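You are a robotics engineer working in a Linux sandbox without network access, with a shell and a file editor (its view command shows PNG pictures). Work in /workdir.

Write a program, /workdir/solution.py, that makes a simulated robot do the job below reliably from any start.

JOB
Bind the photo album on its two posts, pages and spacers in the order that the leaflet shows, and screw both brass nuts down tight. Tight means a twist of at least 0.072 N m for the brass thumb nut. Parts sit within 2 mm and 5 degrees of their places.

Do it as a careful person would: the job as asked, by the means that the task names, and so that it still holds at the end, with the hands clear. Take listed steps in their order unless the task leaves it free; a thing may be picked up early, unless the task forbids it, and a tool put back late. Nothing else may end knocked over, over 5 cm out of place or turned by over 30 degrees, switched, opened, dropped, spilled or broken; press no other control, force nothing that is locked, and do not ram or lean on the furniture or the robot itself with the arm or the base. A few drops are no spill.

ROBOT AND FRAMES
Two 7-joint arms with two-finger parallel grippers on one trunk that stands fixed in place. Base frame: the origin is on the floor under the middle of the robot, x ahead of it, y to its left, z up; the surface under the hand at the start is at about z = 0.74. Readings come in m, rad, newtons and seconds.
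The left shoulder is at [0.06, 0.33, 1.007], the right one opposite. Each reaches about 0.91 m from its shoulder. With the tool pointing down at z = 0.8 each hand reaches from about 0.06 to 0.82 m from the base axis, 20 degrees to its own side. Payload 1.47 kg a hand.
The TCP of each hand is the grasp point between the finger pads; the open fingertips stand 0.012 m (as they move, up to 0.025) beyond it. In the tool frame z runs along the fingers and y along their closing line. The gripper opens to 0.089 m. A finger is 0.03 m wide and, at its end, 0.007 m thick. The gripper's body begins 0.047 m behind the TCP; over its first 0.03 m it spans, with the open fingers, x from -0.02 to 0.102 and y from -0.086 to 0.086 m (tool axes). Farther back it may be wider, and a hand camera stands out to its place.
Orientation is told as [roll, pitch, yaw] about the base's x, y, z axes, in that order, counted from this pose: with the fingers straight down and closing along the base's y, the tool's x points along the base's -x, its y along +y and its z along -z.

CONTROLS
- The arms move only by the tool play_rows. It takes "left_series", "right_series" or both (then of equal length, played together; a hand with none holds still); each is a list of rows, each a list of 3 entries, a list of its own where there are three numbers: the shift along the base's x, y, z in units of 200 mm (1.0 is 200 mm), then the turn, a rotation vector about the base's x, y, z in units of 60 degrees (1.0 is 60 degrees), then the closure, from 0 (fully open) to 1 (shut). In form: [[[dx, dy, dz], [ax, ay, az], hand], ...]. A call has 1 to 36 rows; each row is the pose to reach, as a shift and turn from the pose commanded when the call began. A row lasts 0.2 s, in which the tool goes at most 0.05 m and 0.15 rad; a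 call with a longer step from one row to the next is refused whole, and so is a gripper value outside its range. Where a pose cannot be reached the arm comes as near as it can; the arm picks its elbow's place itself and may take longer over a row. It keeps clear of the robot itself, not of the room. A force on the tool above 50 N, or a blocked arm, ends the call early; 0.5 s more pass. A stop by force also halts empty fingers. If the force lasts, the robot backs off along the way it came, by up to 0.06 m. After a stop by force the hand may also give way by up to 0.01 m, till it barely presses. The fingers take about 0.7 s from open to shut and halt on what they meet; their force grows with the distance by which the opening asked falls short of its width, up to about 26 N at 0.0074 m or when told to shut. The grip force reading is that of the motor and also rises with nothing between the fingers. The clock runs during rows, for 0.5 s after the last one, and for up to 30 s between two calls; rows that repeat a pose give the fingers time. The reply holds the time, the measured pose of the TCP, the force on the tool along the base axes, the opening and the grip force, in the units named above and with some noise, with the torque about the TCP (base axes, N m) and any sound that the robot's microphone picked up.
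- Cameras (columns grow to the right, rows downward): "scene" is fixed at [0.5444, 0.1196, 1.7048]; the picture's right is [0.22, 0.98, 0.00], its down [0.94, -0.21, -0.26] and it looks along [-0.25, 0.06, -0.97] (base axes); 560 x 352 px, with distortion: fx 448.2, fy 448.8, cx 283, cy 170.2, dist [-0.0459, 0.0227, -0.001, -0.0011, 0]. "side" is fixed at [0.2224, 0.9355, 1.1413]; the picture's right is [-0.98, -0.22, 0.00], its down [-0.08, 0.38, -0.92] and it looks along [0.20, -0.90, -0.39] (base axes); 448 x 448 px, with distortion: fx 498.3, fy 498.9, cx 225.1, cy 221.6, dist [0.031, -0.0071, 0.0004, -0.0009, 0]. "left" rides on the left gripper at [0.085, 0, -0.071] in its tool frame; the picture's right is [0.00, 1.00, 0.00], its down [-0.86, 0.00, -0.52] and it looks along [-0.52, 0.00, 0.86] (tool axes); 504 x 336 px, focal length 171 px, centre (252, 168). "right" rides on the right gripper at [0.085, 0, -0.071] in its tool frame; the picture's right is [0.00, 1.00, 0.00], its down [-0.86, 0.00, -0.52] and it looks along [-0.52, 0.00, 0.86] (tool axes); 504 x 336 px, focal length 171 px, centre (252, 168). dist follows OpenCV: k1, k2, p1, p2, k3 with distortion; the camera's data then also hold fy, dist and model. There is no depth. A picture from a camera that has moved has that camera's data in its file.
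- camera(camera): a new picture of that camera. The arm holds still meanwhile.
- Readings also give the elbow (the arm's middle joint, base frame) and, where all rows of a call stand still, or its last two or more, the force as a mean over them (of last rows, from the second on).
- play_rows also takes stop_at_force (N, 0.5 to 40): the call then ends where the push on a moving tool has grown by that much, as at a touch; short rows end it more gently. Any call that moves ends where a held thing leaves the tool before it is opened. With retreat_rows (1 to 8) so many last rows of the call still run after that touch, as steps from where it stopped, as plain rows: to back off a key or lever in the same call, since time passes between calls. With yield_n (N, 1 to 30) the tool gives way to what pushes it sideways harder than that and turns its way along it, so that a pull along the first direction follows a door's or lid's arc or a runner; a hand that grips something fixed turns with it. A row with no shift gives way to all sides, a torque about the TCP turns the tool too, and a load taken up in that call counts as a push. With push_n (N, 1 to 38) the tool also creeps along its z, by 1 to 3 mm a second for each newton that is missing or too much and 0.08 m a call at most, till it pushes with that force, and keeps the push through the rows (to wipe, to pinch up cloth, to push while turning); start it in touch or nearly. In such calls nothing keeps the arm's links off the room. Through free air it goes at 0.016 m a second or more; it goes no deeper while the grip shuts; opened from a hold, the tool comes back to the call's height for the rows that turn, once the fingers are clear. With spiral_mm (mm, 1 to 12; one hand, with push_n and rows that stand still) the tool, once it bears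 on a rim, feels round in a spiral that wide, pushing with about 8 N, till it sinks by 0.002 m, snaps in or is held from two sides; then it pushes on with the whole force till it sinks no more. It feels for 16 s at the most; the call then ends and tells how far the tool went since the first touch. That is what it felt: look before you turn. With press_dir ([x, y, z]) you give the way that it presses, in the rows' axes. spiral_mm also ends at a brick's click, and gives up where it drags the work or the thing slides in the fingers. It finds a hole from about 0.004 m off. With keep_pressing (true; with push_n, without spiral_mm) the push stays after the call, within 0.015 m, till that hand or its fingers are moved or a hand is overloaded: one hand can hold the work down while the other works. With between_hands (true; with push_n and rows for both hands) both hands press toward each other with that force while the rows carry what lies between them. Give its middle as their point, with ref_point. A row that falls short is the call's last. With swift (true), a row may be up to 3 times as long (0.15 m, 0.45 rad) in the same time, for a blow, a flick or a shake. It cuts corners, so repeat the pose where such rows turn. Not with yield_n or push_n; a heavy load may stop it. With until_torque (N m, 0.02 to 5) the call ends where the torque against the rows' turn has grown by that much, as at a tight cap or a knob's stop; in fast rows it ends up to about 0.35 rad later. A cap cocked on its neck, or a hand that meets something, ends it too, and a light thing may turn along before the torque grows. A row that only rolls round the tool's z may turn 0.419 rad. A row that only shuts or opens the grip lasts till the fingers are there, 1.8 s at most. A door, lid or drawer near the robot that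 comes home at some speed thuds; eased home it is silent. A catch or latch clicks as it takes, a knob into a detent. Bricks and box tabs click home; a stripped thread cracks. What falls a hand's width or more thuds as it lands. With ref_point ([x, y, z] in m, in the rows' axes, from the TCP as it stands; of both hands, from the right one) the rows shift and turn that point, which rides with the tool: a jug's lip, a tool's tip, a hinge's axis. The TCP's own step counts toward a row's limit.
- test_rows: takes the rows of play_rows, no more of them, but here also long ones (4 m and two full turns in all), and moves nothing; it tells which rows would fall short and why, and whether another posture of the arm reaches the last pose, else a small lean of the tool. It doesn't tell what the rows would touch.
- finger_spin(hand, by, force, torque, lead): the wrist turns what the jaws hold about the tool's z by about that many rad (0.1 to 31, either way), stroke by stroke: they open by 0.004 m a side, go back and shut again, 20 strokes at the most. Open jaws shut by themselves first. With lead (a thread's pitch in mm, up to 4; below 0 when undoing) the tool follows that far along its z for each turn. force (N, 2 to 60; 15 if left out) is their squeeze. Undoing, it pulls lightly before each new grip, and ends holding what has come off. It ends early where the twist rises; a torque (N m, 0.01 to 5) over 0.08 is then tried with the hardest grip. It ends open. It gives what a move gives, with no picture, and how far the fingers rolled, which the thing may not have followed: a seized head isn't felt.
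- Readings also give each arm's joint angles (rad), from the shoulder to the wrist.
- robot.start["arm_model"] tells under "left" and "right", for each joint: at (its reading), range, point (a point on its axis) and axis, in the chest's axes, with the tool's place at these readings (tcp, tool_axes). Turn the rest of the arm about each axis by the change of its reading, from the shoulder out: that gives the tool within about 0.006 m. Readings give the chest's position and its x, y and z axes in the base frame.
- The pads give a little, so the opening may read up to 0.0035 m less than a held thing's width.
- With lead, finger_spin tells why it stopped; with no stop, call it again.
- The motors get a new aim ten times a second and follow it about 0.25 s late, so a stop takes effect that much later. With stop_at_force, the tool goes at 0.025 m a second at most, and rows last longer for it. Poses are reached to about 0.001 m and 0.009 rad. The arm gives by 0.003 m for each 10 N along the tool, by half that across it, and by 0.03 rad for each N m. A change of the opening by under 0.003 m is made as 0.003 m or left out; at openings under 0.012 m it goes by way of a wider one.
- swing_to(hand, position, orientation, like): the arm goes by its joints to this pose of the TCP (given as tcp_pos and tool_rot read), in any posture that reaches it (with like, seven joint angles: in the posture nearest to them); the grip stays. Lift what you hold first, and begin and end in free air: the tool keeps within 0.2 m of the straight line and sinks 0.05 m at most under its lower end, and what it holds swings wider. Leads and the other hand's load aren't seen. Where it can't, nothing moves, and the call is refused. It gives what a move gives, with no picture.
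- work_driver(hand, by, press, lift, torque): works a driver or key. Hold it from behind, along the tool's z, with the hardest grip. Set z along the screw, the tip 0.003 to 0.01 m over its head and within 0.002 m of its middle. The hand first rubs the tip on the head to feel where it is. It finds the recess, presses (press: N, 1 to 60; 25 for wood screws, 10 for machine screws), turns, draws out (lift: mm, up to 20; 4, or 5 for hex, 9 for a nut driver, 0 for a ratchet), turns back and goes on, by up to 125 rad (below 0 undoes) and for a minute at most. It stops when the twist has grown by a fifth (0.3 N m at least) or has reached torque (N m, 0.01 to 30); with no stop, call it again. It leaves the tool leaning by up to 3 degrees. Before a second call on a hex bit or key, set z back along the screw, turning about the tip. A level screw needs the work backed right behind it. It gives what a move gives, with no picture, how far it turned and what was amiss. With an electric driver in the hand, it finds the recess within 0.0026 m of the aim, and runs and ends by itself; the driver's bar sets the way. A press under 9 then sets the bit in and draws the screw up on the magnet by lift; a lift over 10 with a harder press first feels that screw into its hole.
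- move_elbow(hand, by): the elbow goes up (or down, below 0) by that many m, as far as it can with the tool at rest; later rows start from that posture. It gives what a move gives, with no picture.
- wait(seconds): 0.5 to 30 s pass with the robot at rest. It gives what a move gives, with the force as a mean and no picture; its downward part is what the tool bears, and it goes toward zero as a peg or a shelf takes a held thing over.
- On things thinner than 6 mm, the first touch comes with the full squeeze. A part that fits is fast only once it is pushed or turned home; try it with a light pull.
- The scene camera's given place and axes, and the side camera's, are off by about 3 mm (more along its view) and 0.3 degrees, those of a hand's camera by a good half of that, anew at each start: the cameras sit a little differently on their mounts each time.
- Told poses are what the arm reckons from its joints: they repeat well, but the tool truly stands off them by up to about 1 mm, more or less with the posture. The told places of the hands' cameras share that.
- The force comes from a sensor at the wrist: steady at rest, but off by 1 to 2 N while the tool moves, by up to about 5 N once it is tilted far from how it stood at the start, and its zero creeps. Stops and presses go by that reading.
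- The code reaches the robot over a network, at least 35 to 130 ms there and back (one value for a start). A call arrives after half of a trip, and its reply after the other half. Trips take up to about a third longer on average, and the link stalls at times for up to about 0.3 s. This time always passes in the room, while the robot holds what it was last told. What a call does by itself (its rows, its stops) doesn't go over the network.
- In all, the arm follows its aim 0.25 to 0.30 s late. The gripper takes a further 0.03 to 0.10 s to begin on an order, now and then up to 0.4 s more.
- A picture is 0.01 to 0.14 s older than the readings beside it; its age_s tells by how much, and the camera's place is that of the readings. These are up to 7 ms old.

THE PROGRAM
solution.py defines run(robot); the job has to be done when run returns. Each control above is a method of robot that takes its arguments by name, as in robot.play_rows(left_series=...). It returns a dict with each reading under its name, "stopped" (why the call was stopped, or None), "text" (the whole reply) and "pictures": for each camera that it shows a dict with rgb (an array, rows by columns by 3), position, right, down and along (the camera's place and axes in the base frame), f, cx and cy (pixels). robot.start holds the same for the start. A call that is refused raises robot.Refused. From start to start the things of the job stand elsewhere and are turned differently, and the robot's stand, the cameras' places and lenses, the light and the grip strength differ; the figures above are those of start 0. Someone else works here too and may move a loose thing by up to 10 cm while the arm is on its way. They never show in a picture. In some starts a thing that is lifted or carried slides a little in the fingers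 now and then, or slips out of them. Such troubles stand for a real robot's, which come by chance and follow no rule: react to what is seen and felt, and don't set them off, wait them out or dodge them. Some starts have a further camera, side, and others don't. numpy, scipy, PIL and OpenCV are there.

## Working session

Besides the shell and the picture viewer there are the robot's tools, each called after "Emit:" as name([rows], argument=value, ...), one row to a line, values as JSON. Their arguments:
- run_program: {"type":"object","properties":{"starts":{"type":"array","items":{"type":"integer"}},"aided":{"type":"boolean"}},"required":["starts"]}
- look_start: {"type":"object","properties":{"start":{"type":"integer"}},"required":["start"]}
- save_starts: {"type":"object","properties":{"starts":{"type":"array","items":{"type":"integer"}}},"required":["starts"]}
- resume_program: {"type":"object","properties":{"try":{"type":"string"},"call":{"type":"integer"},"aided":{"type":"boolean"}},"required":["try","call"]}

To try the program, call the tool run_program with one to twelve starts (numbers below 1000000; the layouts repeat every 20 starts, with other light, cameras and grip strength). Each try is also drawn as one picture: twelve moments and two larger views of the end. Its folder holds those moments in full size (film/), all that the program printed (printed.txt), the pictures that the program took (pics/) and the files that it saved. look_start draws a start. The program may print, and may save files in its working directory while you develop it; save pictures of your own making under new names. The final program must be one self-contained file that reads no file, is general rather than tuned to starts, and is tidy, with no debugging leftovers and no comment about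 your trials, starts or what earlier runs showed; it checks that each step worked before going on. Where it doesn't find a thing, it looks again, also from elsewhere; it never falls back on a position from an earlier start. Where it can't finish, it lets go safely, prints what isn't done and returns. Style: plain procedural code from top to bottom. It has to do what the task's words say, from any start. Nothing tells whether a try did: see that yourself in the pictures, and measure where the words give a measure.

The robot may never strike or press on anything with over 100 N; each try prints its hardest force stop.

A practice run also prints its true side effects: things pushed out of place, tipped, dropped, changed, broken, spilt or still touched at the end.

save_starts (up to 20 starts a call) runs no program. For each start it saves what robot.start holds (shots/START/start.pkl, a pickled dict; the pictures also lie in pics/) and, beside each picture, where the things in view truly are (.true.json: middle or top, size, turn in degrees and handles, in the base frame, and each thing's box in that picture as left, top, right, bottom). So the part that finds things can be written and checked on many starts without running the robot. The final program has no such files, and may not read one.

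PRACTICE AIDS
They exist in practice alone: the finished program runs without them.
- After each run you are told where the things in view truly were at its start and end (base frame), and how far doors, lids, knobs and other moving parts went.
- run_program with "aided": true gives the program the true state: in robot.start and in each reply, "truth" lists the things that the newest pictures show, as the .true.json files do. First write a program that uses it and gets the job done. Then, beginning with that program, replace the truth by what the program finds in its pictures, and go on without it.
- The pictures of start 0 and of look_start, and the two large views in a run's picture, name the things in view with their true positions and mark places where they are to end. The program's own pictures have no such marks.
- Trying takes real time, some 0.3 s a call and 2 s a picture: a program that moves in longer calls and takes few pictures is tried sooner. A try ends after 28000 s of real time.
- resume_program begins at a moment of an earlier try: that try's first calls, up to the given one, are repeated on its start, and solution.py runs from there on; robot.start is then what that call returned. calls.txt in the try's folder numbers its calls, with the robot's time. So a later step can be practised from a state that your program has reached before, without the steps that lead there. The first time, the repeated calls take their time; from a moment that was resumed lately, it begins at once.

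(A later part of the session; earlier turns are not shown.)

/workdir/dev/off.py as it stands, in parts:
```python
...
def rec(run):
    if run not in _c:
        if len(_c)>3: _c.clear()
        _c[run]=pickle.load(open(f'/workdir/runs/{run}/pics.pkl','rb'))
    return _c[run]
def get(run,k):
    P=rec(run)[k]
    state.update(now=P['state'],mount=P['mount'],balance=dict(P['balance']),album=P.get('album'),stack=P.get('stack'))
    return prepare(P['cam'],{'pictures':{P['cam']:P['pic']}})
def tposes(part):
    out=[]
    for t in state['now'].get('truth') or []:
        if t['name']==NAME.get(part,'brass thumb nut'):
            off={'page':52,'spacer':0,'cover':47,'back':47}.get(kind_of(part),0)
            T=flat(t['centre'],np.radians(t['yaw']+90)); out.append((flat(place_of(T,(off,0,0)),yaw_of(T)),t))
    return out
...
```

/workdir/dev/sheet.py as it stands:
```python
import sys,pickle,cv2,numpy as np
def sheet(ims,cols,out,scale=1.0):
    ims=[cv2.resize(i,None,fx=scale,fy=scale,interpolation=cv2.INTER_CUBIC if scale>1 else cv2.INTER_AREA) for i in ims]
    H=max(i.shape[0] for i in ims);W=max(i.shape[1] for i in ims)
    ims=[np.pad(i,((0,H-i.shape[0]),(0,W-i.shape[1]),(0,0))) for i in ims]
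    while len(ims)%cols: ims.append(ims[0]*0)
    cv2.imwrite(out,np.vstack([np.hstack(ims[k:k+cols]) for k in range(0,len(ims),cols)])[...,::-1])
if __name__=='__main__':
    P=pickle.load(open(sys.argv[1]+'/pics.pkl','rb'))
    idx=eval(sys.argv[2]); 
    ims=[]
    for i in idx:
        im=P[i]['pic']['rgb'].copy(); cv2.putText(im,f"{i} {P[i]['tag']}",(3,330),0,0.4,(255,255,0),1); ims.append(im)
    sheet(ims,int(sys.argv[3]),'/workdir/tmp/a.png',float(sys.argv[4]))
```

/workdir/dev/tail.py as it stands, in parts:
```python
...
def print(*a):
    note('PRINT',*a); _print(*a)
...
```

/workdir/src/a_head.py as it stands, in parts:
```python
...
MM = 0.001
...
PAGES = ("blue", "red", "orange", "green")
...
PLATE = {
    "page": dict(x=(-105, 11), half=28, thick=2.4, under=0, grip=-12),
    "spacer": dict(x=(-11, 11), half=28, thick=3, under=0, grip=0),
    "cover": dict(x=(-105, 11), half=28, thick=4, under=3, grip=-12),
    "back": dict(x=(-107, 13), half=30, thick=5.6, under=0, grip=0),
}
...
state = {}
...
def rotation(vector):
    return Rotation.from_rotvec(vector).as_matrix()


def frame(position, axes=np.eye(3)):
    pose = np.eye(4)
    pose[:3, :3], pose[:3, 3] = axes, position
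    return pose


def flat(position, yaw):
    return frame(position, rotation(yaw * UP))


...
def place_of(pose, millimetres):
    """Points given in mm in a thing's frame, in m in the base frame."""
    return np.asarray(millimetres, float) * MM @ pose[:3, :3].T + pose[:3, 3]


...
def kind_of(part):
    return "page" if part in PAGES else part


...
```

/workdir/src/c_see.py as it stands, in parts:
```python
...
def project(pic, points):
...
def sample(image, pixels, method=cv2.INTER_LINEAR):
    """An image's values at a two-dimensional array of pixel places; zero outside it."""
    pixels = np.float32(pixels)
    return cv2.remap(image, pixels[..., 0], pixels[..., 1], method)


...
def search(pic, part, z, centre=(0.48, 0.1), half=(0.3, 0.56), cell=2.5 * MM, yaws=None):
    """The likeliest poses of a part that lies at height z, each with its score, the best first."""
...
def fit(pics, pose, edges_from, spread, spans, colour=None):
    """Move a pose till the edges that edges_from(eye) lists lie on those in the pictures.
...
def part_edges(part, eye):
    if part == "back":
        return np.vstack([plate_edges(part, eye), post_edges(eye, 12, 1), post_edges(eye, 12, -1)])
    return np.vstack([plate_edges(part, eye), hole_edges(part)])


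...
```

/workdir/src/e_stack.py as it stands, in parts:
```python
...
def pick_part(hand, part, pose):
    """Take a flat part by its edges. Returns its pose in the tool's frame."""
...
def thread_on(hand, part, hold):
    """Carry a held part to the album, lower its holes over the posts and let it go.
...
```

View /workdir/runs/031_start3/film.png

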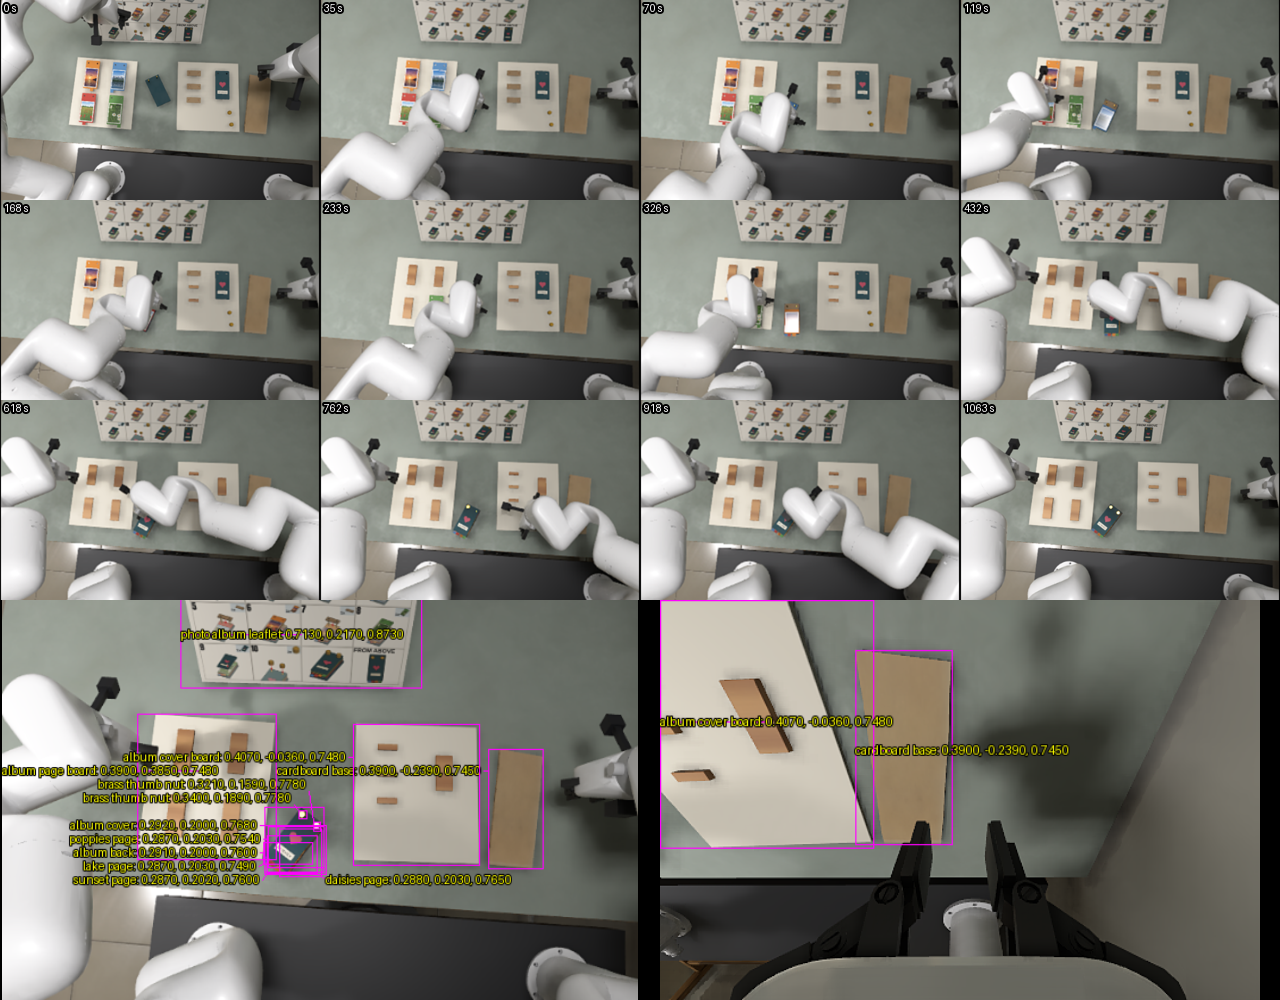

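```bash
cd /workdir; f=runs/031_start3/log.txt; n=$(grep -n "probe nut" $f | sed -n 2p | cut -d: -f1); sed -n "$((n-32)),$((n+8))p" $f | cut -c1-260
```

```text
378 t650.7 swing_to swing<park<make_room<travel<examine_nut<locate_nut  L p[400.3, 498.9, 910.8] r[0.0, 0.0, -3.142] F[0.0, 0.3, 0.4] T[-0.05, 0.0, 0.01] w88.8 g0.0 j3=-0.01 j7=-0.46
379 t652.9 play_rows move<travel<examine_nut<locate_nut<fetch_nut<add_nut  R p[374.7, -51.9, 825.0] r[0.002, 0.0, 3.141] F[0.3, -0.5, 0.3] T[0.07, 0.04, -0.01] w88.5 g0.0 j3=0.52 j7=0.78 E[0.2, 0.1, 0.0]
380 t653.9 play_rows move<travel<examine_nut<locate_nut<fetch_nut<add_nut  R p[373.8, -52.0, 807.8] r[0.002, 0.0, 3.14] F[0.2, -0.4, 0.2] T[0.05, 0.03, -0.02] w88.5 g0.1 j3=0.50 j7=0.81 E[-0.7, 0.0, -0.2]
381 t653.9 camera look<examine_nut<locate_nut<fetch_nut<add_nut {'camera': 'right'} PIC97
382 t656.7 play_rows move<examine_nut<locate_nut<fetch_nut<add_nut  R p[377.6, -44.9, 808.2] r[0.001, 0.0, 1.841] F[0.2, -0.2, 0.4] T[0.02, 0.02, -0.01] w88.5 g0.0 j3=0.38 j7=2.10 E[0.4, 0.3, 0.2]
383 t656.7 camera look<examine_nut<locate_nut<fetch_nut<add_nut {'camera': 'right'} PIC98
384 t661.4 play_rows move<examine_nut<locate_nut<fetch_nut<add_nut  R p[377.0, -55.0, 808.3] r[-0.002, 0.0, -1.841] F[0.2, -0.2, 0.3] T[0.03, 0.03, -0.02] w88.5 g0.0 j3=0.59 j7=-0.49 E[-0.2, -0.2, 0.3]
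385 t661.4 camera look<examine_nut<locate_nut<fetch_nut<add_nut {'camera': 'right'} PIC99
# fits [(np.float64(0.88), '[381.5, -49.2, 754.7] yaw 0.0 lean 0.0'), (np.float64(0.57), '[382.0, -49.4, 754.7] yaw 107.2 lean 90.0')]
# fit_nut [] -> ([381.5, -49.2, 754.7] yaw 0.0 lean 0.0)
# hole_depth [] -> -0.02549
# hole_depth [] -> -0.02573
# hole_depth [] -> -0.009913
# examine_nut ['right'] -> ([381.5, -49.2, 754.7] yaw -0.0 lean 0.0, (pic, pic, pic)) | true [382.0, -48.0, 754.0] yaw -70.0 lean 0.0 tilt 0
386 t664.7 play_rows move<grasp<pick_nut<fetch_nut<add_nut  R p[381.8, -49.1, 807.9] r[-0.001, -0.002, -3.14] F[-0.2, -0.3, 0.3] T[0.03, -0.04, -0.02] w23.2 g0.0 j3=0.45 j7=0.79 E[0.3, 0.1, -0.2]
387 t665.9 play_rows move<grasp<pick_nut<fetch_nut<add_nut  R p[380.8, -49.2, 792.4] r[-0.001, -0.004, -3.138] F[0.1, -0.3, 0.3] T[0.03, 0.01, -0.02] w23.2 g0.0 j3=0.44 j7=0.82 E[-0.7, -0.0, -0.3]
388 t668.5 play_rows move<lower<grasp<pick_nut<fetch_nut<add_nut {'stop_at_force': 3.0} R p[381.5, -49.4, 775.9] r[-0.001, -0.002, -3.138] F[-0.2, -0.2, 0.4] T[0.01, -0.03, -0.01] w23.2 g0.0 j3=0.42 j7=0.85 E[0.2, -0.2, 0.2]
389 t669.9 play_rows set_gap<grasp<pick_nut<fetch_nut<add_nut  R p[381.5, -49.4, 775.9] r[-0.001, -0.002, -3.138] F[0.2, -0.1, 0.4] T[0.0, 0.02, -0.02] w17.1 g0.1 j3=0.42 j7=0.85 E[0.1, -0.1, 0.1]
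390 t671.3 play_rows set_gap<grasp<pick_nut<fetch_nut<add_nut  R p[381.6, -49.3, 776.1] r[-0.001, -0.002, -3.138] F[0.2, -0.1, 0.8] T[0.04, 0.0, -0.02] w14.8 g19.5 j3=0.42 j7=0.85 E[0.2, -0.0, 0.3]
# grasp ['right'] -> None
# pick_nut ['right'] -> [-0.0, -0.1, 21.4] yaw -179.8 lean 0.1 | true [382.0, -49.0, 755.0] yaw -70.0 lean 0.0 tilt 1
391 t673.1 play_rows move<rise<carry<put_on_post<add_nut  R p[381.1, -49.0, 816.8] r[-0.001, -0.002, -3.138] F[0.0, -0.4, 0.0] T[0.04, 0.0, -0.02] w14.8 g19.7 j3=0.46 j7=0.78 E[-0.3, 0.3, -0.0]
392 t676.1 play_rows move<carry<put_on_post<add_nut  R p[303.4, 195.5, 816.6] r[-0.002, 0.004, 2.736] F[-0.2, -0.4, 0.3] T[0.06, -0.03, -0.02] w14.8 g20.0 j3=0.45 j7=1.75 E[0.5, -0.1, -0.2]
393 t677.1 play_rows move<carry<put_on_post<add_nut  R p[302.6, 195.6, 807.4] r[0.0, 0.004, 2.736] F[0.2, -0.3, 0.4] T[0.03, 0.02, -0.01] w14.8 g19.4 j3=0.44 j7=1.75 E[-0.3, -0.0, 0.4]
394 t679.5 play_rows move<lower<put_on_post<add_nut {'stop_at_force': 3.0} R p[303.1, 196.0, 799.6] r[0.0, 0.004, 2.736] F[0.1, -0.4, 0.6] T[0.06, 0.01, -0.01] w14.8 g19.4 j3=0.43 j7=1.76 STOP:stopped in row 9 (right hand): the force on the tool changed by as 
395 t680.7 play_rows move<rise<carry<put_on_post<add_nut  R p[302.4, 195.0, 817.3] r[0.0, 0.004, 2.736] F[0.1, -0.5, -0.1] T[0.06, 0.0, -0.02] w14.8 g19.9 j3=0.44 j7=1.75 E[-0.4, -0.6, -0.1]
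396 t681.7 play_rows move<carry<put_on_post<add_nut  R p[302.7, 195.1, 817.3] r[0.0, 0.004, 2.736] F[0.0, -0.6, -0.2] T[0.09, -0.01, -0.02] w14.8 g19.6 j3=0.44 j7=1.75 E[-0.2, -0.5, -0.1]
397 t681.7 camera look<put_on_post<add_nut {'camera': 'right'} PIC100
# heldnut [-0.0, 0.0, 22.0] yaw -180.0 lean 0.0 [-0.9, 0.0, 22.0] yaw 180.0 lean 0.0 0.35294117647058826
# fit_album [] -> ([332.7, 181.6, 739.9] yaw -23.0 lean 0.0, 0.7576) | true [333.3, 182.6, 760.0] yaw -23.0 lean 0.0 tilt 0
398 t683.4 play_rows move<put_on_post<add_nut  R p[339.8, 197.2, 812.8] r[0.0, 0.004, 2.736] F[0.1, -0.3, 0.1] T[0.04, 0.01, -0.02] w14.8 g19.7 j3=0.42 j7=1.69 E[0.3, -0.3, 0.4]
399 t684.6 play_rows move<lower<put_on_post<add_nut {'stop_at_force': 3.0} R p[339.7, 197.4, 812.5] r[0.0, 0.004, 2.736] F[0.2, -0.4, 0.5] T[0.04, 0.03, -0.02] w14.8 g19.2 j3=0.42 j7=1.69 STOP:stopped in row 3 (right hand): the force on the tool changed by as 
# probe nut (0, 0) -4.1
400 t685.6 play_rows move<put_on_post<add_nut  R p[338.6, 198.1, 812.4] r[0.0, 0.004, 2.736] F[0.2, -0.4, 0.4] T[0.04, 0.05, -0.02] w14.8 g19.9 j3=0.42 j7=1.69 E[-0.1, 0.2, 0.0]
401 t686.8 play_rows move<lower<put_on_post<add_nut {'stop_at_force': 3.0} R p[338.7, 198.2, 812.4] r[0.0, 0.004, 2.736] F[0.0, -0.4, 0.6] T[0.03, 0.02, -0.02] w14.8 g18.8 j3=0.42 j7=1.69 STOP:stopped in row 3 (right hand): the force on the tool changed by as 
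# probe nut (-0.8, 0) -4.0
402 t687.8 play_rows move<put_on_post<add_nut  R p[340.6, 197.7, 812.6] r[0.0, 0.004, 2.736] F[-0.2, -0.8, 0.4] T[0.07, -0.01, -0.02] w14.8 g19.6 j3=0.41 j7=1.68 E[0.4, 0.5, 0.2]
403 t689.0 play_rows move<lower<put_on_post<add_nut {'stop_at_force': 3.0} R p[340.6, 197.9, 812.6] r[-0.002, 0.004, 2.736] F[-0.2, -0.4, 0.5] T[0.05, 0.02, -0.01] w14.8 g19.2 j3=0.41 j7=1.68 STOP:stopped in row 3 (right hand): the force on the tool changed by
# probe nut (0.8, 0) -4.2
404 t690.0 play_rows move<rise<carry<put_on_post<add_nut  R p[340.5, 197.4, 816.8] r[0.003, -0.005, 2.737] F[0.0, -0.3, -0.1] T[0.03, -0.01, -0.02] w14.8 g19.6 j3=0.42 j7=1.67 E[0.3, 0.2, -0.6]
405 t691.2 play_rows move<carry<put_on_post<add_nut  R p[303.5, 193.6, 817.1] r[-0.002, 0.002, 2.736] F[0.0, -0.3, -0.1] T[0.05, 0.0, -0.02] w14.8 g19.1 j3=0.43 j7=1.74 E[0.5, 0.1, -0.3]
```

```bash
cd /workdir; f=runs/031_start3/log.txt; n=$(grep -n "PRINT The orange" $f | cut -d: -f1); sed -n "$((n-12)),$((n+75))p" $f | grep -v "^ *>" | cut -c1-230 | grep -E "^#|STOP|PIC"
```

```text
# find_part ['left', 'orange'] -> [503.9, 440.1, 754.7] yaw -0.0 lean 0.4 | true [505.0, 440.0, 759.0] yaw -0.0 lean 0.0 tilt 0
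# locate ['orange'] -> (left, [503.9, 440.1, 754.7] yaw -0.0 lean 0.4)
# grasp ['left'] -> None
144 t195.1 camera look<pick_part<add_part {'camera': 'left'} PIC33
# fit_held ['orange'] -> ([11.8, -0.0, 17.9] yaw -179.9 lean 0.8, 0.75) | true [504.0, 441.9, 759.0] yaw 1.0 lean 0.0 tilt 0
145 t196.9 play_rows move<rise<carry<thread_on<add_part  L p[491.8, 440.3, 806.8] r[0.0, -0.002, 3.14] F[0.2, 0.0, 0.1] T[-0.01, 0.02, 0.01] w45.1 g0.1 j3=0.14 j7=-0.22 STOP:stopped in row 5 (left hand): the held thing left the to
# thread_on ['left', 'orange'] FAILED stopped in row 5 (left hand): the held thing left the tool; the commanded pose is now the measured one
# PRINT The orange: stopped in row 5 (left hand): the held thing left the tool; the commanded pose is now the measured one.
151 t203.6 camera look<look_at_album<find_on_posts<add_part {'camera': 'left'} PIC34
153 t204.9 camera look<look_at_album<find_on_posts<add_part {'camera': 'left'} PIC35
# seated orange [1.1, 1.6, -3.0] yaw -0.4 lean 0.7 0.1956521739130435 0.0005203556 [] 0.7562752338725113
# find_on_posts ['left', 'orange'] -> None
155 t206.2 camera look<look_at_album<measure_album<refind_album<add_part {'camera': 'left'} PIC36
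157 t207.5 camera look<look_at_album<measure_album<refind_album<add_part {'camera': 'left'} PIC37
# fit_album [] -> ([353.9, 193.6, 740.1] yaw -19.6 lean 0.0, 0.7803) | true [354.2, 192.9, 760.0] yaw -20.0 lean 0.0 tilt 0
# measure_album ['left'] -> True
159 t208.8 camera look<look_at_album<find_on_posts<add_part {'camera': 'left'} PIC38
161 t210.1 camera look<look_at_album<find_on_posts<add_part {'camera': 'left'} PIC39
# seated orange [1.4, -0.4, -2.0] yaw -0.9 lean 0.4 0.043478260869565216 0.00017155767 [] 0.7564679619498974
# find_on_posts ['left', 'orange'] -> None
165 t217.6 camera look<centre_on<find_part<locate<add_part {'camera': 'left'} PIC40
# centre_on ['left', 'orange'] -> (pic, [505.8, 442.3, 748.0] yaw -0.0 lean 0.0)
167 t219.0 camera look<find_part<locate<add_part {'camera': 'left'} PIC41
# find_part ['left', 'orange'] -> [508.4, 442.2, 754.8] yaw 0.6 lean 0.2 | true [509.0, 442.9, 759.0] yaw 1.0 lean 0.0 tilt 0
# locate ['orange'] -> (left, [508.4, 442.2, 754.8] yaw 0.6 lean 0.2)
# grasp ['left'] -> None
173 t226.6 camera look<pick_part<add_part {'camera': 'left'} PIC42
# fit_held ['orange'] -> ([12.0, -0.0, 18.3] yaw -180.0 lean 1.7, 0.8409) | true [509.0, 442.9, 759.0] yaw 1.0 lean 0.0 tilt 1
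176 t231.6 camera look<thread_on<add_part {'camera': 'left'} PIC43
# fit_held ['orange'] -> ([11.9, -0.1, 17.7] yaw 179.9 lean 0.3, 0.7045) | true [316.2, 207.1, 792.0] yaw -19.0 lean 0.0 tilt 1
# fit_album [] -> ([353.8, 193.6, 740.0] yaw -19.6 lean 0.0, 0.7273) | true [354.2, 192.9, 760.0] yaw -20.0 lean 0.0 tilt 0
# probe orange [0. 0.] [0.1 0.1] 19.9 ok
# thread_on ['left', 'orange'] -> None
182 t241.9 camera look<look_at_album<find_on_posts<add_part {'camera': 'left'} PIC44
184 t243.2 camera look<look_at_album<find_on_posts<add_part {'camera': 'left'} PIC45
# seated orange [1.1, 0.4, -0.9] yaw 0.1 lean 1.7 0.8478260869565217 1.0 [[0.757, 0.762]] 0.7563732509396595
# find_on_posts ['left', 'orange'] -> [354.9, 193.6, 755.5] yaw -19.5 lean 1.7 | true [355.2, 194.1, 760.0] yaw -19.0 lean 0.0 tilt 0
# is_seated ['orange'] -> True
# is_seated ['orange'] -> True
188 t248.3 camera look<centre_on<find_part<locate<add_part {'camera': 'left'} PIC46
# centre_on ['left', 'spacer'] -> (pic, [494.5, 27.5, 755.8] yaw -0.0 lean 0.0)
190 t249.8 camera look<find_part<locate<add_part {'camera': 'left'} PIC47
# find_part ['left', 'spacer'] -> [493.1, 28.0, 754.7] yaw 2.3 lean 0.5 | true [494.0, 28.0, 757.0] yaw 2.0 lean 0.0 tilt 0
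# locate ['spacer'] -> (left, [493.1, 28.0, 754.7] yaw 2.3 lean 0.5)
# grasp ['left'] -> None
196 t257.3 camera look<pick_part<add_part {'camera': 'left'} PIC48
# fit_held ['spacer'] -> ([0.2, -0.1, 18.2] yaw 179.9 lean 0.8, 0.95) | true [354.0, 194.0, 750.0] yaw -20.0 lean 0.0 tilt 0
```

```bash
cd /workdir; f=runs/031_start3/log.txt; n=$(grep -n "# run_down" $f | head -1 | cut -d: -f1); sed -n "$((n-50)),$((n+40))p" $f | grep -v "^ *>" | cut -c1-230 | grep -E "^#|finger_spin|PIC"; echo ....;  n=$(grep -n "PRINT The green" $f | cut -d: -f1); sed -n "$((n-16)),$((n+45))p" $f | grep -v "^ *>" | cut -c1-230 | grep -E "^#|STOP|PIC"
```

```text
329 t427.8 camera look<put_on_post<add_nut {'camera': 'right'} PIC85
# heldnut [0.1, 0.0, 21.3] yaw -180.0 lean 0.0 [1.1, 0.0, 21.3] yaw 180.0 lean 0.0 0.35294117647058826
# fit_album [] -> ([345.4, 185.4, 740.0] yaw 3.6 lean 0.0, 0.8636) | true [345.9, 186.3, 760.0] yaw 4.0 lean 0.0 tilt 0
# probe nut (0, 0) 3.9
# put_on_post [] -> None
332 t450.1 finger_spin spin<run_down<add_nut {'by': 5, 'force': 15, 'lead': 0.8, 'torque': 0.085} R p[344.4, 203.6, 803.1] r[0.005, 0.002, 1.361] F[-0.2, 0.0, 0.0] T[-0.01, -0.02, 0.0] w24.1 g0.1 j3=-0.09 j7=2.81
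# spin [] -> (4.992, False)
335 t474.2 finger_spin spin<run_down<add_nut {'by': 5, 'force': 15, 'lead': 0.8, 'torque': 0.085} R p[343.0, 202.8, 803.0] r[-0.002, -0.007, 2.372] F[-0.2, 0.1, 0.0] T[-0.02, -0.03, 0.0] w22.7 g0.0 j3=0.06 j7=1.87
# spin [] -> (4.992, False)
337 t496.4 finger_spin spin<run_down<add_nut {'by': 5, 'force': 15, 'lead': 0.8, 'torque': 0.085} R p[342.5, 202.3, 802.0] r[0.0, -0.002, 2.372] F[-0.1, -0.3, 0.0] T[0.04, -0.01, 0.0] w24.1 g0.0 j3=0.03 j7=1.87
# spin [] -> (4.992, False)
339 t518.6 finger_spin spin<run_down<add_nut {'by': 5, 'force': 15, 'lead': 0.8, 'torque': 0.085} R p[341.3, 201.3, 800.9] r[-0.003, -0.005, 2.375] F[-0.1, 0.1, 0.1] T[-0.03, -0.02, 0.0] w22.7 g0.1 j3=0.02 j7=1.85
# spin [] -> (4.992, False)
341 t540.4 finger_spin spin<run_down<add_nut {'by': 5, 'force': 15, 'lead': 0.8, 'torque': 0.085} R p[340.8, 201.1, 800.9] r[0.003, -0.004, 2.372] F[0.1, 0.0, 0.0] T[-0.01, 0.02, -0.01] w22.7 g0.1 j3=0.01 j7=1.85
# spin [] -> (4.992, False)
343 t562.3 finger_spin spin<run_down<add_nut {'by': 5, 'force': 15, 'lead': 0.8, 'torque': 0.085} R p[340.7, 200.5, 800.1] r[-0.002, 0.007, 2.375] F[0.0, -0.3, 0.1] T[0.04, 0.0, 0.0] w24.1 g0.0 j3=-0.00 j7=1.86
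# spin [] -> (4.992, False)
345 t586.3 finger_spin spin<run_down<add_nut {'by': 5, 'force': 60, 'lead': 0.8, 'torque': 0.085} R p[341.3, 200.5, 798.7] r[0.005, -0.007, 2.381] F[-0.1, -0.2, 0.2] T[0.03, -0.02, -0.01] w22.4 g0.1 j3=0.00 j7=1.84
# spin [] -> (4.992, False)
347 t616.6 finger_spin spin<run_down<add_nut {'by': 5, 'force': 60, 'lead': 0.8, 'torque': 0.085} R p[341.8, 199.5, 799.1] r[-0.003, 0.003, -2.526] F[0.2, -0.3, -0.1] T[0.03, 0.02, -0.01] w23.5 g0.1 j3=0.26 j7=0.59 STOP:the twist 
# spin [] -> (3.299, True)
# run_down 38.243 True
352 t623.4 camera look<look_at_album<measure_album<is_capped<add_nut {'camera': 'right'} PIC86
354 t624.7 camera look<look_at_album<measure_album<is_capped<add_nut {'camera': 'right'} PIC87
# fit_album [] -> ([340.0, 184.0, 740.0] yaw -3.0 lean 0.0, 0.3571) | true [333.3, 182.6, 760.0] yaw -23.0 lean 0.0 tilt 0
# measure_album ['right'] -> False
359 t632.8 camera look<look_at_album<measure_album<refind_album<place_album<add_nut {'camera': 'left'} PIC88
361 t634.1 camera look<look_at_album<measure_album<refind_album<place_album<add_nut {'camera': 'left'} PIC89
# fit_album [] -> ([338.6, 187.4, 740.0] yaw 1.2 lean 0.0, 0.3712) | true [333.3, 182.6, 760.0] yaw -23.0 lean 0.0 tilt 0
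# measure_album ['left'] -> False
363 t635.2 camera look<centre_on<find_album<refind_album<place_album<add_nut {'camera': 'left'} PIC90
365 t637.2 camera look<centre_on<find_album<refind_album<place_album<add_nut {'camera': 'left'} PIC91
# centre_on ['left', 'cover'] -> (pic, [333.5, 183.6, 767.2] yaw -22.5 lean 0.0)
367 t638.8 camera look<look_at_album<measure_album<find_album<refind_album<place_album {'camera': 'left'} PIC92
369 t640.0 camera look<look_at_album<measure_album<find_album<refind_album<place_album {'camera': 'left'} PIC93
# fit_album [] -> ([332.3, 183.0, 739.9] yaw -23.3 lean 0.0, 0.6212) | true [333.3, 182.6, 760.0] yaw -23.0 lean 0.0 tilt 0
# measure_album ['left'] -> True
# find_album ['left'] -> True
375 t648.4 camera look<survey<locate_nut<fetch_nut<add_nut {'camera': 'left'} PIC94
376 t648.4 camera look<survey<locate_nut<fetch_nut<add_nut {'camera': 'right'} PIC95
377 t648.4 camera look<survey<locate_nut<fetch_nut<add_nut {'camera': 'scene'} PIC96
# loose_nuts [] -> ([0.3795, -0.052, 0.75])
....
# find_part ['left', 'green'] -> [368.0, 330.6, 755.2] yaw 0.1 lean 0.1 | true [369.0, 330.0, 759.0] yaw -0.0 lean 0.0 tilt 0
# locate ['green'] -> (left, [368.0, 330.6, 755.2] yaw 0.1 lean 0.1)
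# grasp ['left'] -> None
217 t286.3 camera look<pick_part<add_part {'camera': 'left'} PIC54
# fit_held ['green'] -> ([12.3, -0.1, 18.0] yaw -180.0 lean 1.1, 0.7955) | true [369.0, 330.0, 759.0] yaw -0.0 lean 0.0 tilt 1
220 t290.0 camera look<thread_on<add_part {'camera': 'left'} PIC55
# fit_held ['green'] -> ([12.4, -0.1, 19.6] yaw -179.9 lean 1.4, 0.5909) | true [317.9, 206.2, 770.0] yaw -20.0 lean 0.0 tilt 18
# fit_album [] -> ([355.0, 192.0, 740.1] yaw -20.6 lean 0.0, 0.2727) | true [345.9, 186.3, 760.0] yaw 4.0 lean 0.0 tilt 0
# thread_on ['left', 'green'] FAILED the album is not where it was
# PRINT The green: the album is not where it was.
229 t302.6 camera look<look_at_album<find_on_posts<add_part {'camera': 'left'} PIC56
231 t303.9 camera look<look_at_album<find_on_posts<add_part {'camera': 'left'} PIC57
# seated green [0.0, 0.0, 0.0] yaw -0.0 lean 0.0 0.0 0.0 [] 0.7617086104362509
# find_on_posts ['left', 'green'] -> None
233 t305.2 camera look<look_at_album<measure_album<refind_album<add_part {'camera': 'left'} PIC58
235 t306.4 camera look<look_at_album<measure_album<refind_album<add_part {'camera': 'left'} PIC59
# fit_album [] -> ([343.8, 198.0, 740.0] yaw 3.3 lean 0.0, 0.4242) | true [345.9, 186.3, 760.0] yaw 4.0 lean 0.0 tilt 0
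# measure_album ['left'] -> False
237 t307.5 camera look<centre_on<find_album<refind_album<add_part {'camera': 'left'} PIC60
239 t309.4 camera look<centre_on<find_album<refind_album<add_part {'camera': 'left'} PIC61
# centre_on ['left', 'orange'] -> (pic, [343.9, 189.4, 756.3] yaw 7.5 lean 0.0)
241 t310.8 camera look<look_at_album<measure_album<find_album<refind_album<add_part {'camera': 'left'} PIC62
243 t312.1 camera look<look_at_album<measure_album<find_album<refind_album<add_part {'camera': 'left'} PIC63
# fit_album [] -> ([344.7, 187.1, 740.0] yaw 3.8 lean 0.0, 0.7197) | true [345.9, 186.3, 760.0] yaw 4.0 lean 0.0 tilt 0
# measure_album ['left'] -> True
# find_album ['left'] -> True
245 t313.4 camera look<look_at_album<find_on_posts<add_part {'camera': 'left'} PIC64
247 t314.6 camera look<look_at_album<find_on_posts<add_part {'camera': 'left'} PIC65
# seated green [-0.0, 0.0, -0.0] yaw -0.0 lean 0.0 0.0 0.0 [] 0.7617910732099362
# find_on_posts ['left', 'green'] -> None
251 t320.3 camera look<centre_on<find_part<locate<add_part {'camera': 'left'} PIC66
# centre_on ['left', 'green'] -> (pic, [366.2, 329.6, 748.0] yaw -0.0 lean 0.0)
253 t321.8 camera look<find_part<locate<add_part {'camera': 'left'} PIC67
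# find_part ['left', 'green'] -> [367.0, 328.6, 755.3] yaw -1.1 lean 0.2 | true [368.0, 328.1, 759.0] yaw -1.0 lean 0.0 tilt 0
```

```bash
cd /workdir; cat dev/off.py; f=runs/031_start3/log.txt; grep -E "^(21[5-9]|22[0-5]) " $f | cut -c1-240; python3 dev/sheet.py runs/031_start3 "[54,55]" 2 1.3
```

```text
"""offline harness: exec src, load recorded pictures"""
import sys,glob,pickle,time,os
sys.path.insert(0,'/workdir/dev')
for f in sorted(glob.glob('/workdir/src/[a-z]_*.py')): exec(compile(open(f).read(),f,'exec'))
from sheet import sheet
np.set_printoptions(precision=2,suppress=True,linewidth=200)
NAME={'blue':'lake page','red':'poppies page','orange':'sunset page','green':'daisies page','spacer':'spacer strip','cover':'album cover','back':'album back'}
_c={}
def rec(run):
    if run not in _c:
        if len(_c)>3: _c.clear()
        _c[run]=pickle.load(open(f'/workdir/runs/{run}/pics.pkl','rb'))
    return _c[run]
def get(run,k):
    P=rec(run)[k]
    state.update(now=P['state'],mount=P['mount'],balance=dict(P['balance']),album=P.get('album'),stack=P.get('stack'))
    return prepare(P['cam'],{'pictures':{P['cam']:P['pic']}})
def tposes(part):
    out=[]
    for t in state['now'].get('truth') or []:
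        if t['name']==NAME.get(part,'brass thumb nut'):
            off={'page':52,'spacer':0,'cover':47,'back':47}.get(kind_of(part),0)
            T=flat(t['centre'],np.radians(t['yaw']+90)); out.append((flat(place_of(T,(off,0,0)),yaw_of(T)),t))
    return out
def crop(pic,box,s=5,marks=(),gain=1.0):
    x0,y0,x1,y1=[int(v) for v in box]
    im=cv2.copyMakeBorder(pic['rgb'],200,200,200,200,cv2.BORDER_CONSTANT)[y0+200:y1+200,x0+200:x1+200]
    im=np.uint8(np.clip(255*(im/255.)**(1/gain),0,255))
    im=cv2.resize(im,None,fx=s,fy=s,interpolation=cv2.INTER_CUBIC)
    for pts,col in marks:
        for p in project(pic,pts).reshape(-1,2):
            cv2.circle(im,(int(((p[0]-x0+0.5)*s-0.5)*16),int(((p[1]-y0+0.5)*s-0.5)*16)),14,col,-1,cv2.LINE_AA,4)
    return im
def around(pic,point,w,h):
    c=project(pic,point); return (c[0]-w/2,c[1]-h/2,c[0]-w/2+w,c[1]-h/2+h)
def show(p): return f"{(p[:3,3]*1e3).round(1).tolist()} yaw {np.degrees(yaw_of(p)):.1f} roll {np.degrees(p[2,1]):.1f} pitch {np.degrees(-p[2,0]):.1f}"
def eye_of(pic,pose): return place_of(np.linalg.inv(pose),pic['position']/MM)/MM
215 t284.4 play_rows set_gap<grasp<pick_part<add_part  L p[355.9, 330.4, 773.6] r[0.0, -0.002, 3.14] F[0.1, 0.1, 0.1] T[-0.02, 0.01, 0.01] w58.8 g0.1 j3=-0.21 j7=0.04 E[0.0, -0.2, 0.1]
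216 t286.3 play_rows set_gap<grasp<pick_part<add_part  L p[355.9, 330.4, 773.7] r[0.002, -0.002, 3.14] F[0.1, 0.1, 0.3] T[-0.02, 0.01, 0.01] w56.0 g27.4 j3=-0.21 j7=0.04 E[0.0, -0.2, 0.2]
217 t286.3 camera look<pick_part<add_part {'camera': 'left'} PIC54
218 t288.0 play_rows move<rise<carry<thread_on<add_part  L p[356.3, 330.3, 807.0] r[0.0, -0.002, 3.14] F[0.1, 0.4, 0.4] T[-0.01, 0.01, -0.02] w56.0 g27.5 j3=-0.19 j7=0.07 E[0.4, -0.3, 0.2]
219 t290.0 play_rows move<carry<thread_on<add_part  L p[304.0, 211.5, 806.8] r[0.012, 0.01, 2.796] F[0.1, 0.2, 0.0] T[-0.03, 0.02, 0.0] w56.0 g26.2 j3=-0.00 j7=0.09 E[-0.6, 0.1, 0.0]
220 t290.0 camera look<thread_on<add_part {'camera': 'left'} PIC55
221 t291.1 play_rows move<rise<carry<return_part<add_part  L p[304.3, 211.5, 815.5] r[0.011, 0.01, 2.796] F[0.1, 0.2, -0.1] T[-0.04, 0.0, 0.0] w56.0 g25.7 j3=-0.00 j7=0.09 E[-0.1, 0.1, 0.5]
222 t293.1 play_rows move<carry<return_part<add_part  L p[356.5, 330.9, 814.8] r[-0.002, 0.0, -3.14] F[0.2, 0.3, 0.1] T[-0.04, -0.01, 0.01] w56.0 g25.6 j3=-0.17 j7=0.07 E[0.6, 0.3, -0.2]
223 t294.7 play_rows move<carry<return_part<add_part  L p[356.2, 329.6, 784.1] r[0.0, 0.0, -3.14] F[-0.7, -0.3, 7.3] T[-0.04, 0.1, 0.01] w45.6 g0.8 j3=-0.18 j7=0.06 E[0.3, -1.0, 2.6]
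224 t297.0 play_rows set_gap<let_go<put_down<return_part<add_part  L p[356.0, 329.7, 784.5] r[-0.002, 0.0, -3.14] F[0.0, 0.1, 0.2] T[-0.01, -0.02, 0.01] w55.2 g0.0 j3=-0.18 j7=0.06 E[0.0, -0.5, 2.1]
225 t298.6 play_rows move<rise<let_go<put_down<return_part<add_part  L p[355.2, 330.2, 824.0] r[-0.002, 0.0, -3.14] F[0.0, 0.0, 0.2] T[-0.01, -0.01, 0.0] w55.2 g0.1 j3=-0.17 j7=0.07 E[-0.8, -0.0, -1.0]
```

View /workdir/tmp/a.png

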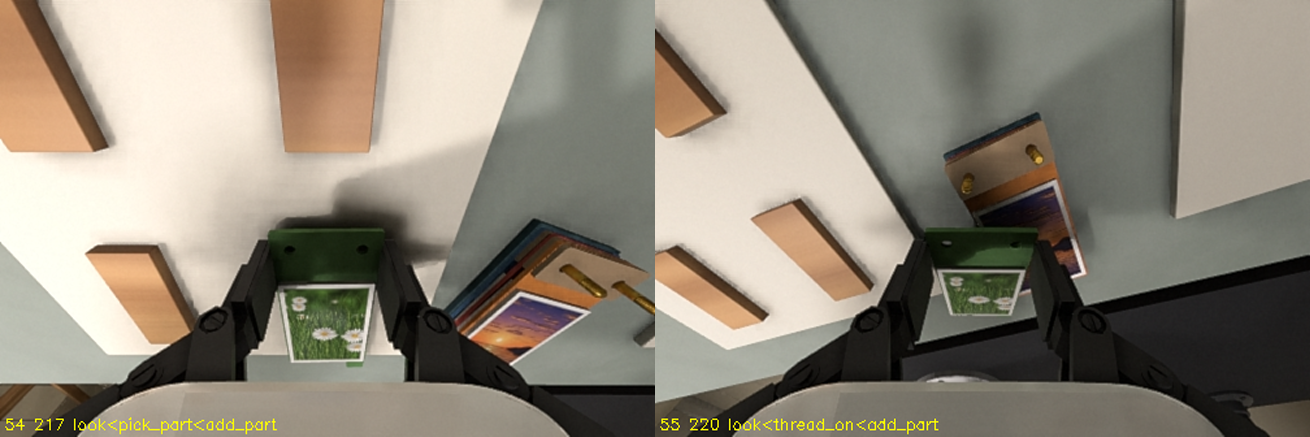

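```bash
cd /workdir; cat > tmp/t1.py <<'E'
exec(open('/workdir/dev/off.py').read())
import re
def droop_fits(pic,part,hold):
    out=[]
    grip=frame([PLATE[kind_of(part)]['grip']*MM,0,0])
    for pitch in (0,-0.12,-0.24,-0.36,-0.5):
        start=pic['tool']@hold@grip@frame([0,0,0],rotation([0,pitch,0]))@np.linalg.inv(grip)
        pose,share=fit([pic],start,lambda eye: part_edges(part,eye),(2,0.2,2.5,3,4,0.3),(4,2.5,1.5,1.5))
        out.append((round(float(share),2),round(float(np.degrees(-pose[2,0])),0)))
    return out
for run in ['031_start3','031_start9','031_start0']:
    R=rec(run)
    L=open(f'/workdir/runs/{run}/log.txt').read().split('\n')
    for i,l in enumerate(L):
        m=re.search(r'look<thread_on.*PIC(\d+)',l)
        if m:
            k=int(m.group(1)); part=re.search(r"\['(\w+)'\]",L[i+1]).group(1)
            pic=get(run,k)
            hold=frame(np.array([-PLATE[kind_of(part)]['grip'],0,18])*MM,np.diag([1.,-1,-1]))
            print(run,k,part,droop_fits(pic,part,hold),L[i+1].split('tilt')[-1])
E
python3 tmp/t1.py
```

```text
031_start3 10 blue [(0.73, 0.0), (0.66, -10.0), (0.68, -14.0), (0.39, -22.0), (0.1, -30.0)]  1
031_start3 16 spacer [(0.52, -1.0), (0.6, -5.0), (0.62, -10.0), (0.65, -11.0), (0.4, -35.0)]  1
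031_start3 22 red [(0.75, -0.0), (0.73, -6.0), (0.66, -14.0), (0.26, -21.0), (0.19, -27.0)]  1
031_start3 28 spacer [(0.77, 1.0), (0.78, -1.0), (0.55, -9.0), (0.53, -20.0), (0.42, -29.0)]  1
031_start3 43 orange [(0.68, 0.0), (0.7, -5.0), (0.8, -14.0), (0.26, -21.0), (0.26, -30.0)]  1
031_start3 49 spacer [(0.8, 1.0), (0.77, -1.0), (0.48, -11.0), (0.53, -21.0), (0.4, -33.0)]  0
031_start3 55 green [(0.57, -0.0), (0.55, -8.0), (0.25, -14.0), (0.36, -21.0), (0.36, -24.0)]  18
031_start3 69 green [(0.8, 0.0), (0.75, -6.0), (0.25, -15.0), (0.26, -20.0), (0.14, -28.0)]  1
031_start3 75 cover [(0.99, 0.0), (0.67, -6.0), (0.48, -13.0), (0.34, -19.0), (0.23, -28.0)]  1
031_start9 16 blue [(0.8, 0.0), (0.55, -8.0), (0.68, -13.0), (0.21, -21.0), (0.12, -28.0)]  1
031_start9 22 spacer [(0.68, 0.0), (0.67, -1.0), (0.63, -9.0), (0.52, -20.0), (0.43, -30.0)]  0
031_start9 28 red [(0.75, 0.0), (0.75, -5.0), (0.64, -13.0), (0.19, -20.0), (0.12, -27.0)]  1
031_start9 34 spacer [(0.68, -7.0), (0.67, -7.0), (0.65, -8.0), (0.67, -9.0), (0.45, -31.0)]  1
031_start9 40 orange [(0.82, -1.0), (0.8, -5.0), (0.68, -15.0), (0.34, -20.0), (0.26, -29.0)]  3
031_start9 46 spacer [(0.9, 1.0), (0.88, -1.0), (0.47, -8.0), (0.58, -19.0), (0.45, -32.0)]  1
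031_start9 52 green [(0.84, -1.0), (0.55, -5.0), (0.73, -15.0), (0.3, -23.0), (0.19, -28.0)]  0
031_start9 58 cover [(0.99, 0.0), (0.68, -6.0), (0.45, -13.0), (0.32, -19.0), (0.4, -26.0)]  0
031_start0 11 blue [(0.73, -1.0), (0.7, -4.0), (0.66, -13.0), (0.5, -21.0), (0.5, -32.0)]  1
031_start0 17 spacer [(0.73, 3.0), (0.63, -3.0), (0.57, -10.0), (0.58, -18.0), (0.83, -26.0)]  0
031_start0 23 red [(0.77, -1.0), (0.48, -5.0), (0.43, -12.0), (0.48, -22.0), (0.4, -29.0)]  1
031_start0 29 spacer [(0.82, 0.0), (0.82, -1.0), (0.72, -8.0), (0.52, -21.0), (0.52, -33.0)]  0
031_start0 35 orange [(0.84, -0.0), (0.84, -4.0), (0.77, -13.0), (0.29, -23.0), (0.5, -28.0)]  0
031_start0 41 spacer [(0.93, 0.0), (0.95, -1.0), (0.9, -2.0), (0.8, -14.0), (0.73, -25.0)]  1
031_start0 47 green [(0.86, -0.0), (0.82, -4.0), (0.34, -14.0), (0.38, -24.0), (0.48, -31.0)]  1
031_start0 48 green [(0.8, -0.0), (0.68, -5.0), (0.18, -14.0), (0.35, -22.0), (0.43, -29.0)]  1
031_start0 54 cover [(0.97, 0.0), (0.61, -6.0), (0.61, -11.0), (0.47, -20.0), (0.38, -27.0)]  1
031_start0 55 cover [(0.99, -0.0), (0.67, -6.0), (0.58, -13.0), (0.51, -20.0), (0.35, -27.0)]  1
```

```bash
cd /workdir; cat > tmp/t1.py <<'E'
exec(open('/workdir/dev/off.py').read())
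import re
def droop(before,after,hold):
    face=[[(x,y,3) for x in range(-104,-24,2)] for y in range(-22,23,2)]
    def pattern(pic,pose):
        v=sample(cv2.GaussianBlur(pic['image'],(0,0),1),project(pic,place_of(pic['tool']@pose,face)))
        v=v-v.mean((0,1)); return v/np.linalg.norm(v)
    first=pattern(before,hold)
    return max(((first*pattern(after,hold@frame([x*MM,0,0],rotation([0,-a,0])))).sum(),np.degrees(a),x) for a in np.radians(np.arange(-2,31,2)) for x in range(-6,7,2))
for run in ['031_start3','031_start9','031_start0','031_start1']:
    R=rec(run)
    L=open(f'/workdir/runs/{run}/log.txt').read().split('\n')
    for i,l in enumerate(L):
        m=re.search(r'look<pick_part.*PIC(\d+)',l)
        if m: k0=int(m.group(1))
        m=re.search(r'look<thread_on.*PIC(\d+)',l)
        if m:
            k=int(m.group(1)); part=re.search(r"\['(\w+)'\]",L[i+1]).group(1)
            if part=='spacer': continue
            b=get(run,k0); pic=get(run,k)
            hold=frame(np.array([-PLATE[kind_of(part)]['grip'],0,18])*MM,np.diag([1.,-1,-1]))
            t=time.time(); r=droop(b,pic,hold)
            print(run,k,part,np.round(r,2),L[i+1].split('tilt')[-1],round(time.time()-t,2))
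E
python3 tmp/t1.py
```

```text
031_start3 10 blue [0.92 0.   0.  ]  1 0.1
031_start3 22 red [0.95 0.   0.  ]  1 0.1
031_start3 43 orange [0.93 0.   0.  ]  1 0.1
031_start3 55 green [ 0.86 18.    4.  ]  18 0.1
031_start3 69 green [0.95 0.   0.  ]  1 0.1
031_start3 75 cover [0.97 0.   0.  ]  1 0.1
031_start9 16 blue [0.98 0.   0.  ]  1 0.1
031_start9 28 red [0.96 0.   0.  ]  1 0.1
031_start9 40 orange [0.96 2.   0.  ]  3 0.1
031_start9 52 green [0.96 0.   0.  ]  0 0.1
031_start9 58 cover [ 0.92 -2.    4.  ]  0 0.1
031_start0 11 blue [0.95 0.   0.  ]  1 0.1
031_start0 23 red [0.97 0.   0.  ]  1 0.1
031_start0 35 orange [0.97 0.   0.  ]  0 0.1
031_start0 47 green [0.96 0.   0.  ]  1 0.1
031_start0 48 green [0.96 0.   0.  ]  1 0.1
031_start0 54 cover [0.99 0.   0.  ]  1 0.1
031_start0 55 cover [0.99 0.   0.  ]  1 0.1
031_start1 11 blue [0.97 0.   0.  ]  1 0.1
031_start1 23 red [0.95 0.   0.  ]  0 0.1
031_start1 35 orange [0.95 0.   0.  ]  1 0.1
031_start1 47 green [0.94 0.   0.  ]  1 0.1
031_start1 53 cover [0.92 0.   0.  ]  0 0.1
```

```bash
cd /workdir; cat > tmp/t2.py <<'E'
exec(open('/workdir/dev/off.py').read())
allv=[]
for d in sorted(glob.glob('/workdir/runs/0[23]*_start*')):
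    run=os.path.basename(d)
    if not os.path.exists(d+'/pics.pkl') or 'is bound' not in open(d+'/printed.txt').read(): continue
    R=rec(run); tr=R[-1]['state'].get('truth')
    if not tr: continue
    state['now']=R[-1]['state']
    if not tposes('back'): continue
    b=tposes('back')[0][1]; B=flat(b['centre'],np.radians(b['yaw']+90))
    s=run+' '
    for p in PAGES+('cover',):
        if not tposes(p): continue
        t=tposes(p)[0][1]
        o=place_of(np.linalg.inv(B),np.array(t['centre'])/MM)/MM+[5*(p!='cover'),0,0]
        s+=f" {p[0]} {o[0]:+.1f},{o[1]:+.1f},{t['yaw']-b['yaw']:+.0f}"
        allv.append([o[0],o[1],t['yaw']-b['yaw']])
    print(s)
allv=np.array(allv); print(allv.mean(0),allv.std(0)); print(tposes('back')[0][1])
E
python3 tmp/t2.py
```

```text
023_start2  b +0.0,-1.2,+0 r -0.4,-0.3,+0 o -0.4,-0.3,+0 g -0.4,-0.3,+0 c -0.4,+0.9,-1
023_start4  b -0.4,-0.1,+1 r +0.5,+0.3,+0 o +0.5,+0.3,+0 g -0.4,-0.1,+1 c +0.0,+0.0,+1
025_start10  b +0.5,+0.4,+1 r +0.9,-0.6,+1 o +0.5,+0.4,+1 g +0.5,+0.4,+0 c +0.9,+0.4,+0
025_start12  b +1.4,-0.6,+0 r +0.8,+0.1,+0 o +0.8,+0.1,+0 g +0.8,+0.1,+0 c +0.7,+0.7,+0
025_start19  b -0.4,-0.0,+1 r -0.8,+0.9,+0 o -0.8,+0.9,+0 g +0.2,+1.3,+0 c -0.4,+0.9,+0
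025_start2  b -0.4,-0.3,+0 r +0.0,-1.2,+1 o -0.4,-0.3,+0 g -0.4,-0.3,+0 c +0.0,-0.0,+0
025_start4  b -0.4,-0.1,+0 r +0.0,-1.0,+0 o -0.4,-0.1,+1 g -0.4,-0.1,+0 c +0.0,+0.0,+0
031_start0  b +0.1,-1.4,+0 r -0.4,-0.5,+1 o -0.4,-0.5,+1 g -0.4,-0.5,+0 c +0.0,+0.0,+0
031_start1  b -0.4,-0.1,+0 r +0.0,-1.0,+0 o +0.0,-1.0,+0 g +0.0,-1.0,+0 c +0.0,+0.0,+0
031_start3  b +0.0,+0.6,+0 r +0.0,+0.6,-1 o -0.3,-0.8,+1 g +0.0,+0.6,+0 c +0.4,+1.4,+0
031_start5  b -1.0,-1.0,+0 r -0.4,+0.3,+0 o -0.1,-0.7,+0 g -0.4,+0.3,-1 c +0.0,+0.0,+0
031_start6  b +0.1,-1.4,+1 r +0.5,-0.0,+1 o -0.4,-0.5,+0 g +0.5,-0.0,+0 c +0.0,+0.0,+0
031_start9  b +1.0,-0.9,+0 r -0.4,-0.5,+0 o +1.0,-0.9,+0 g +0.1,+0.9,-1 c +0.4,+1.3,-1
[ 0.03 -0.09  0.14] [0.49 0.66 0.52]
{'name': 'album back', 'centre': [0.359, 0.103, 0.76], 'size': [0.06, 0.12, 0.04], 'yaw': -117.0, 'tilt': 0, 'foot_top_z': [0.74, 0.78]}
```

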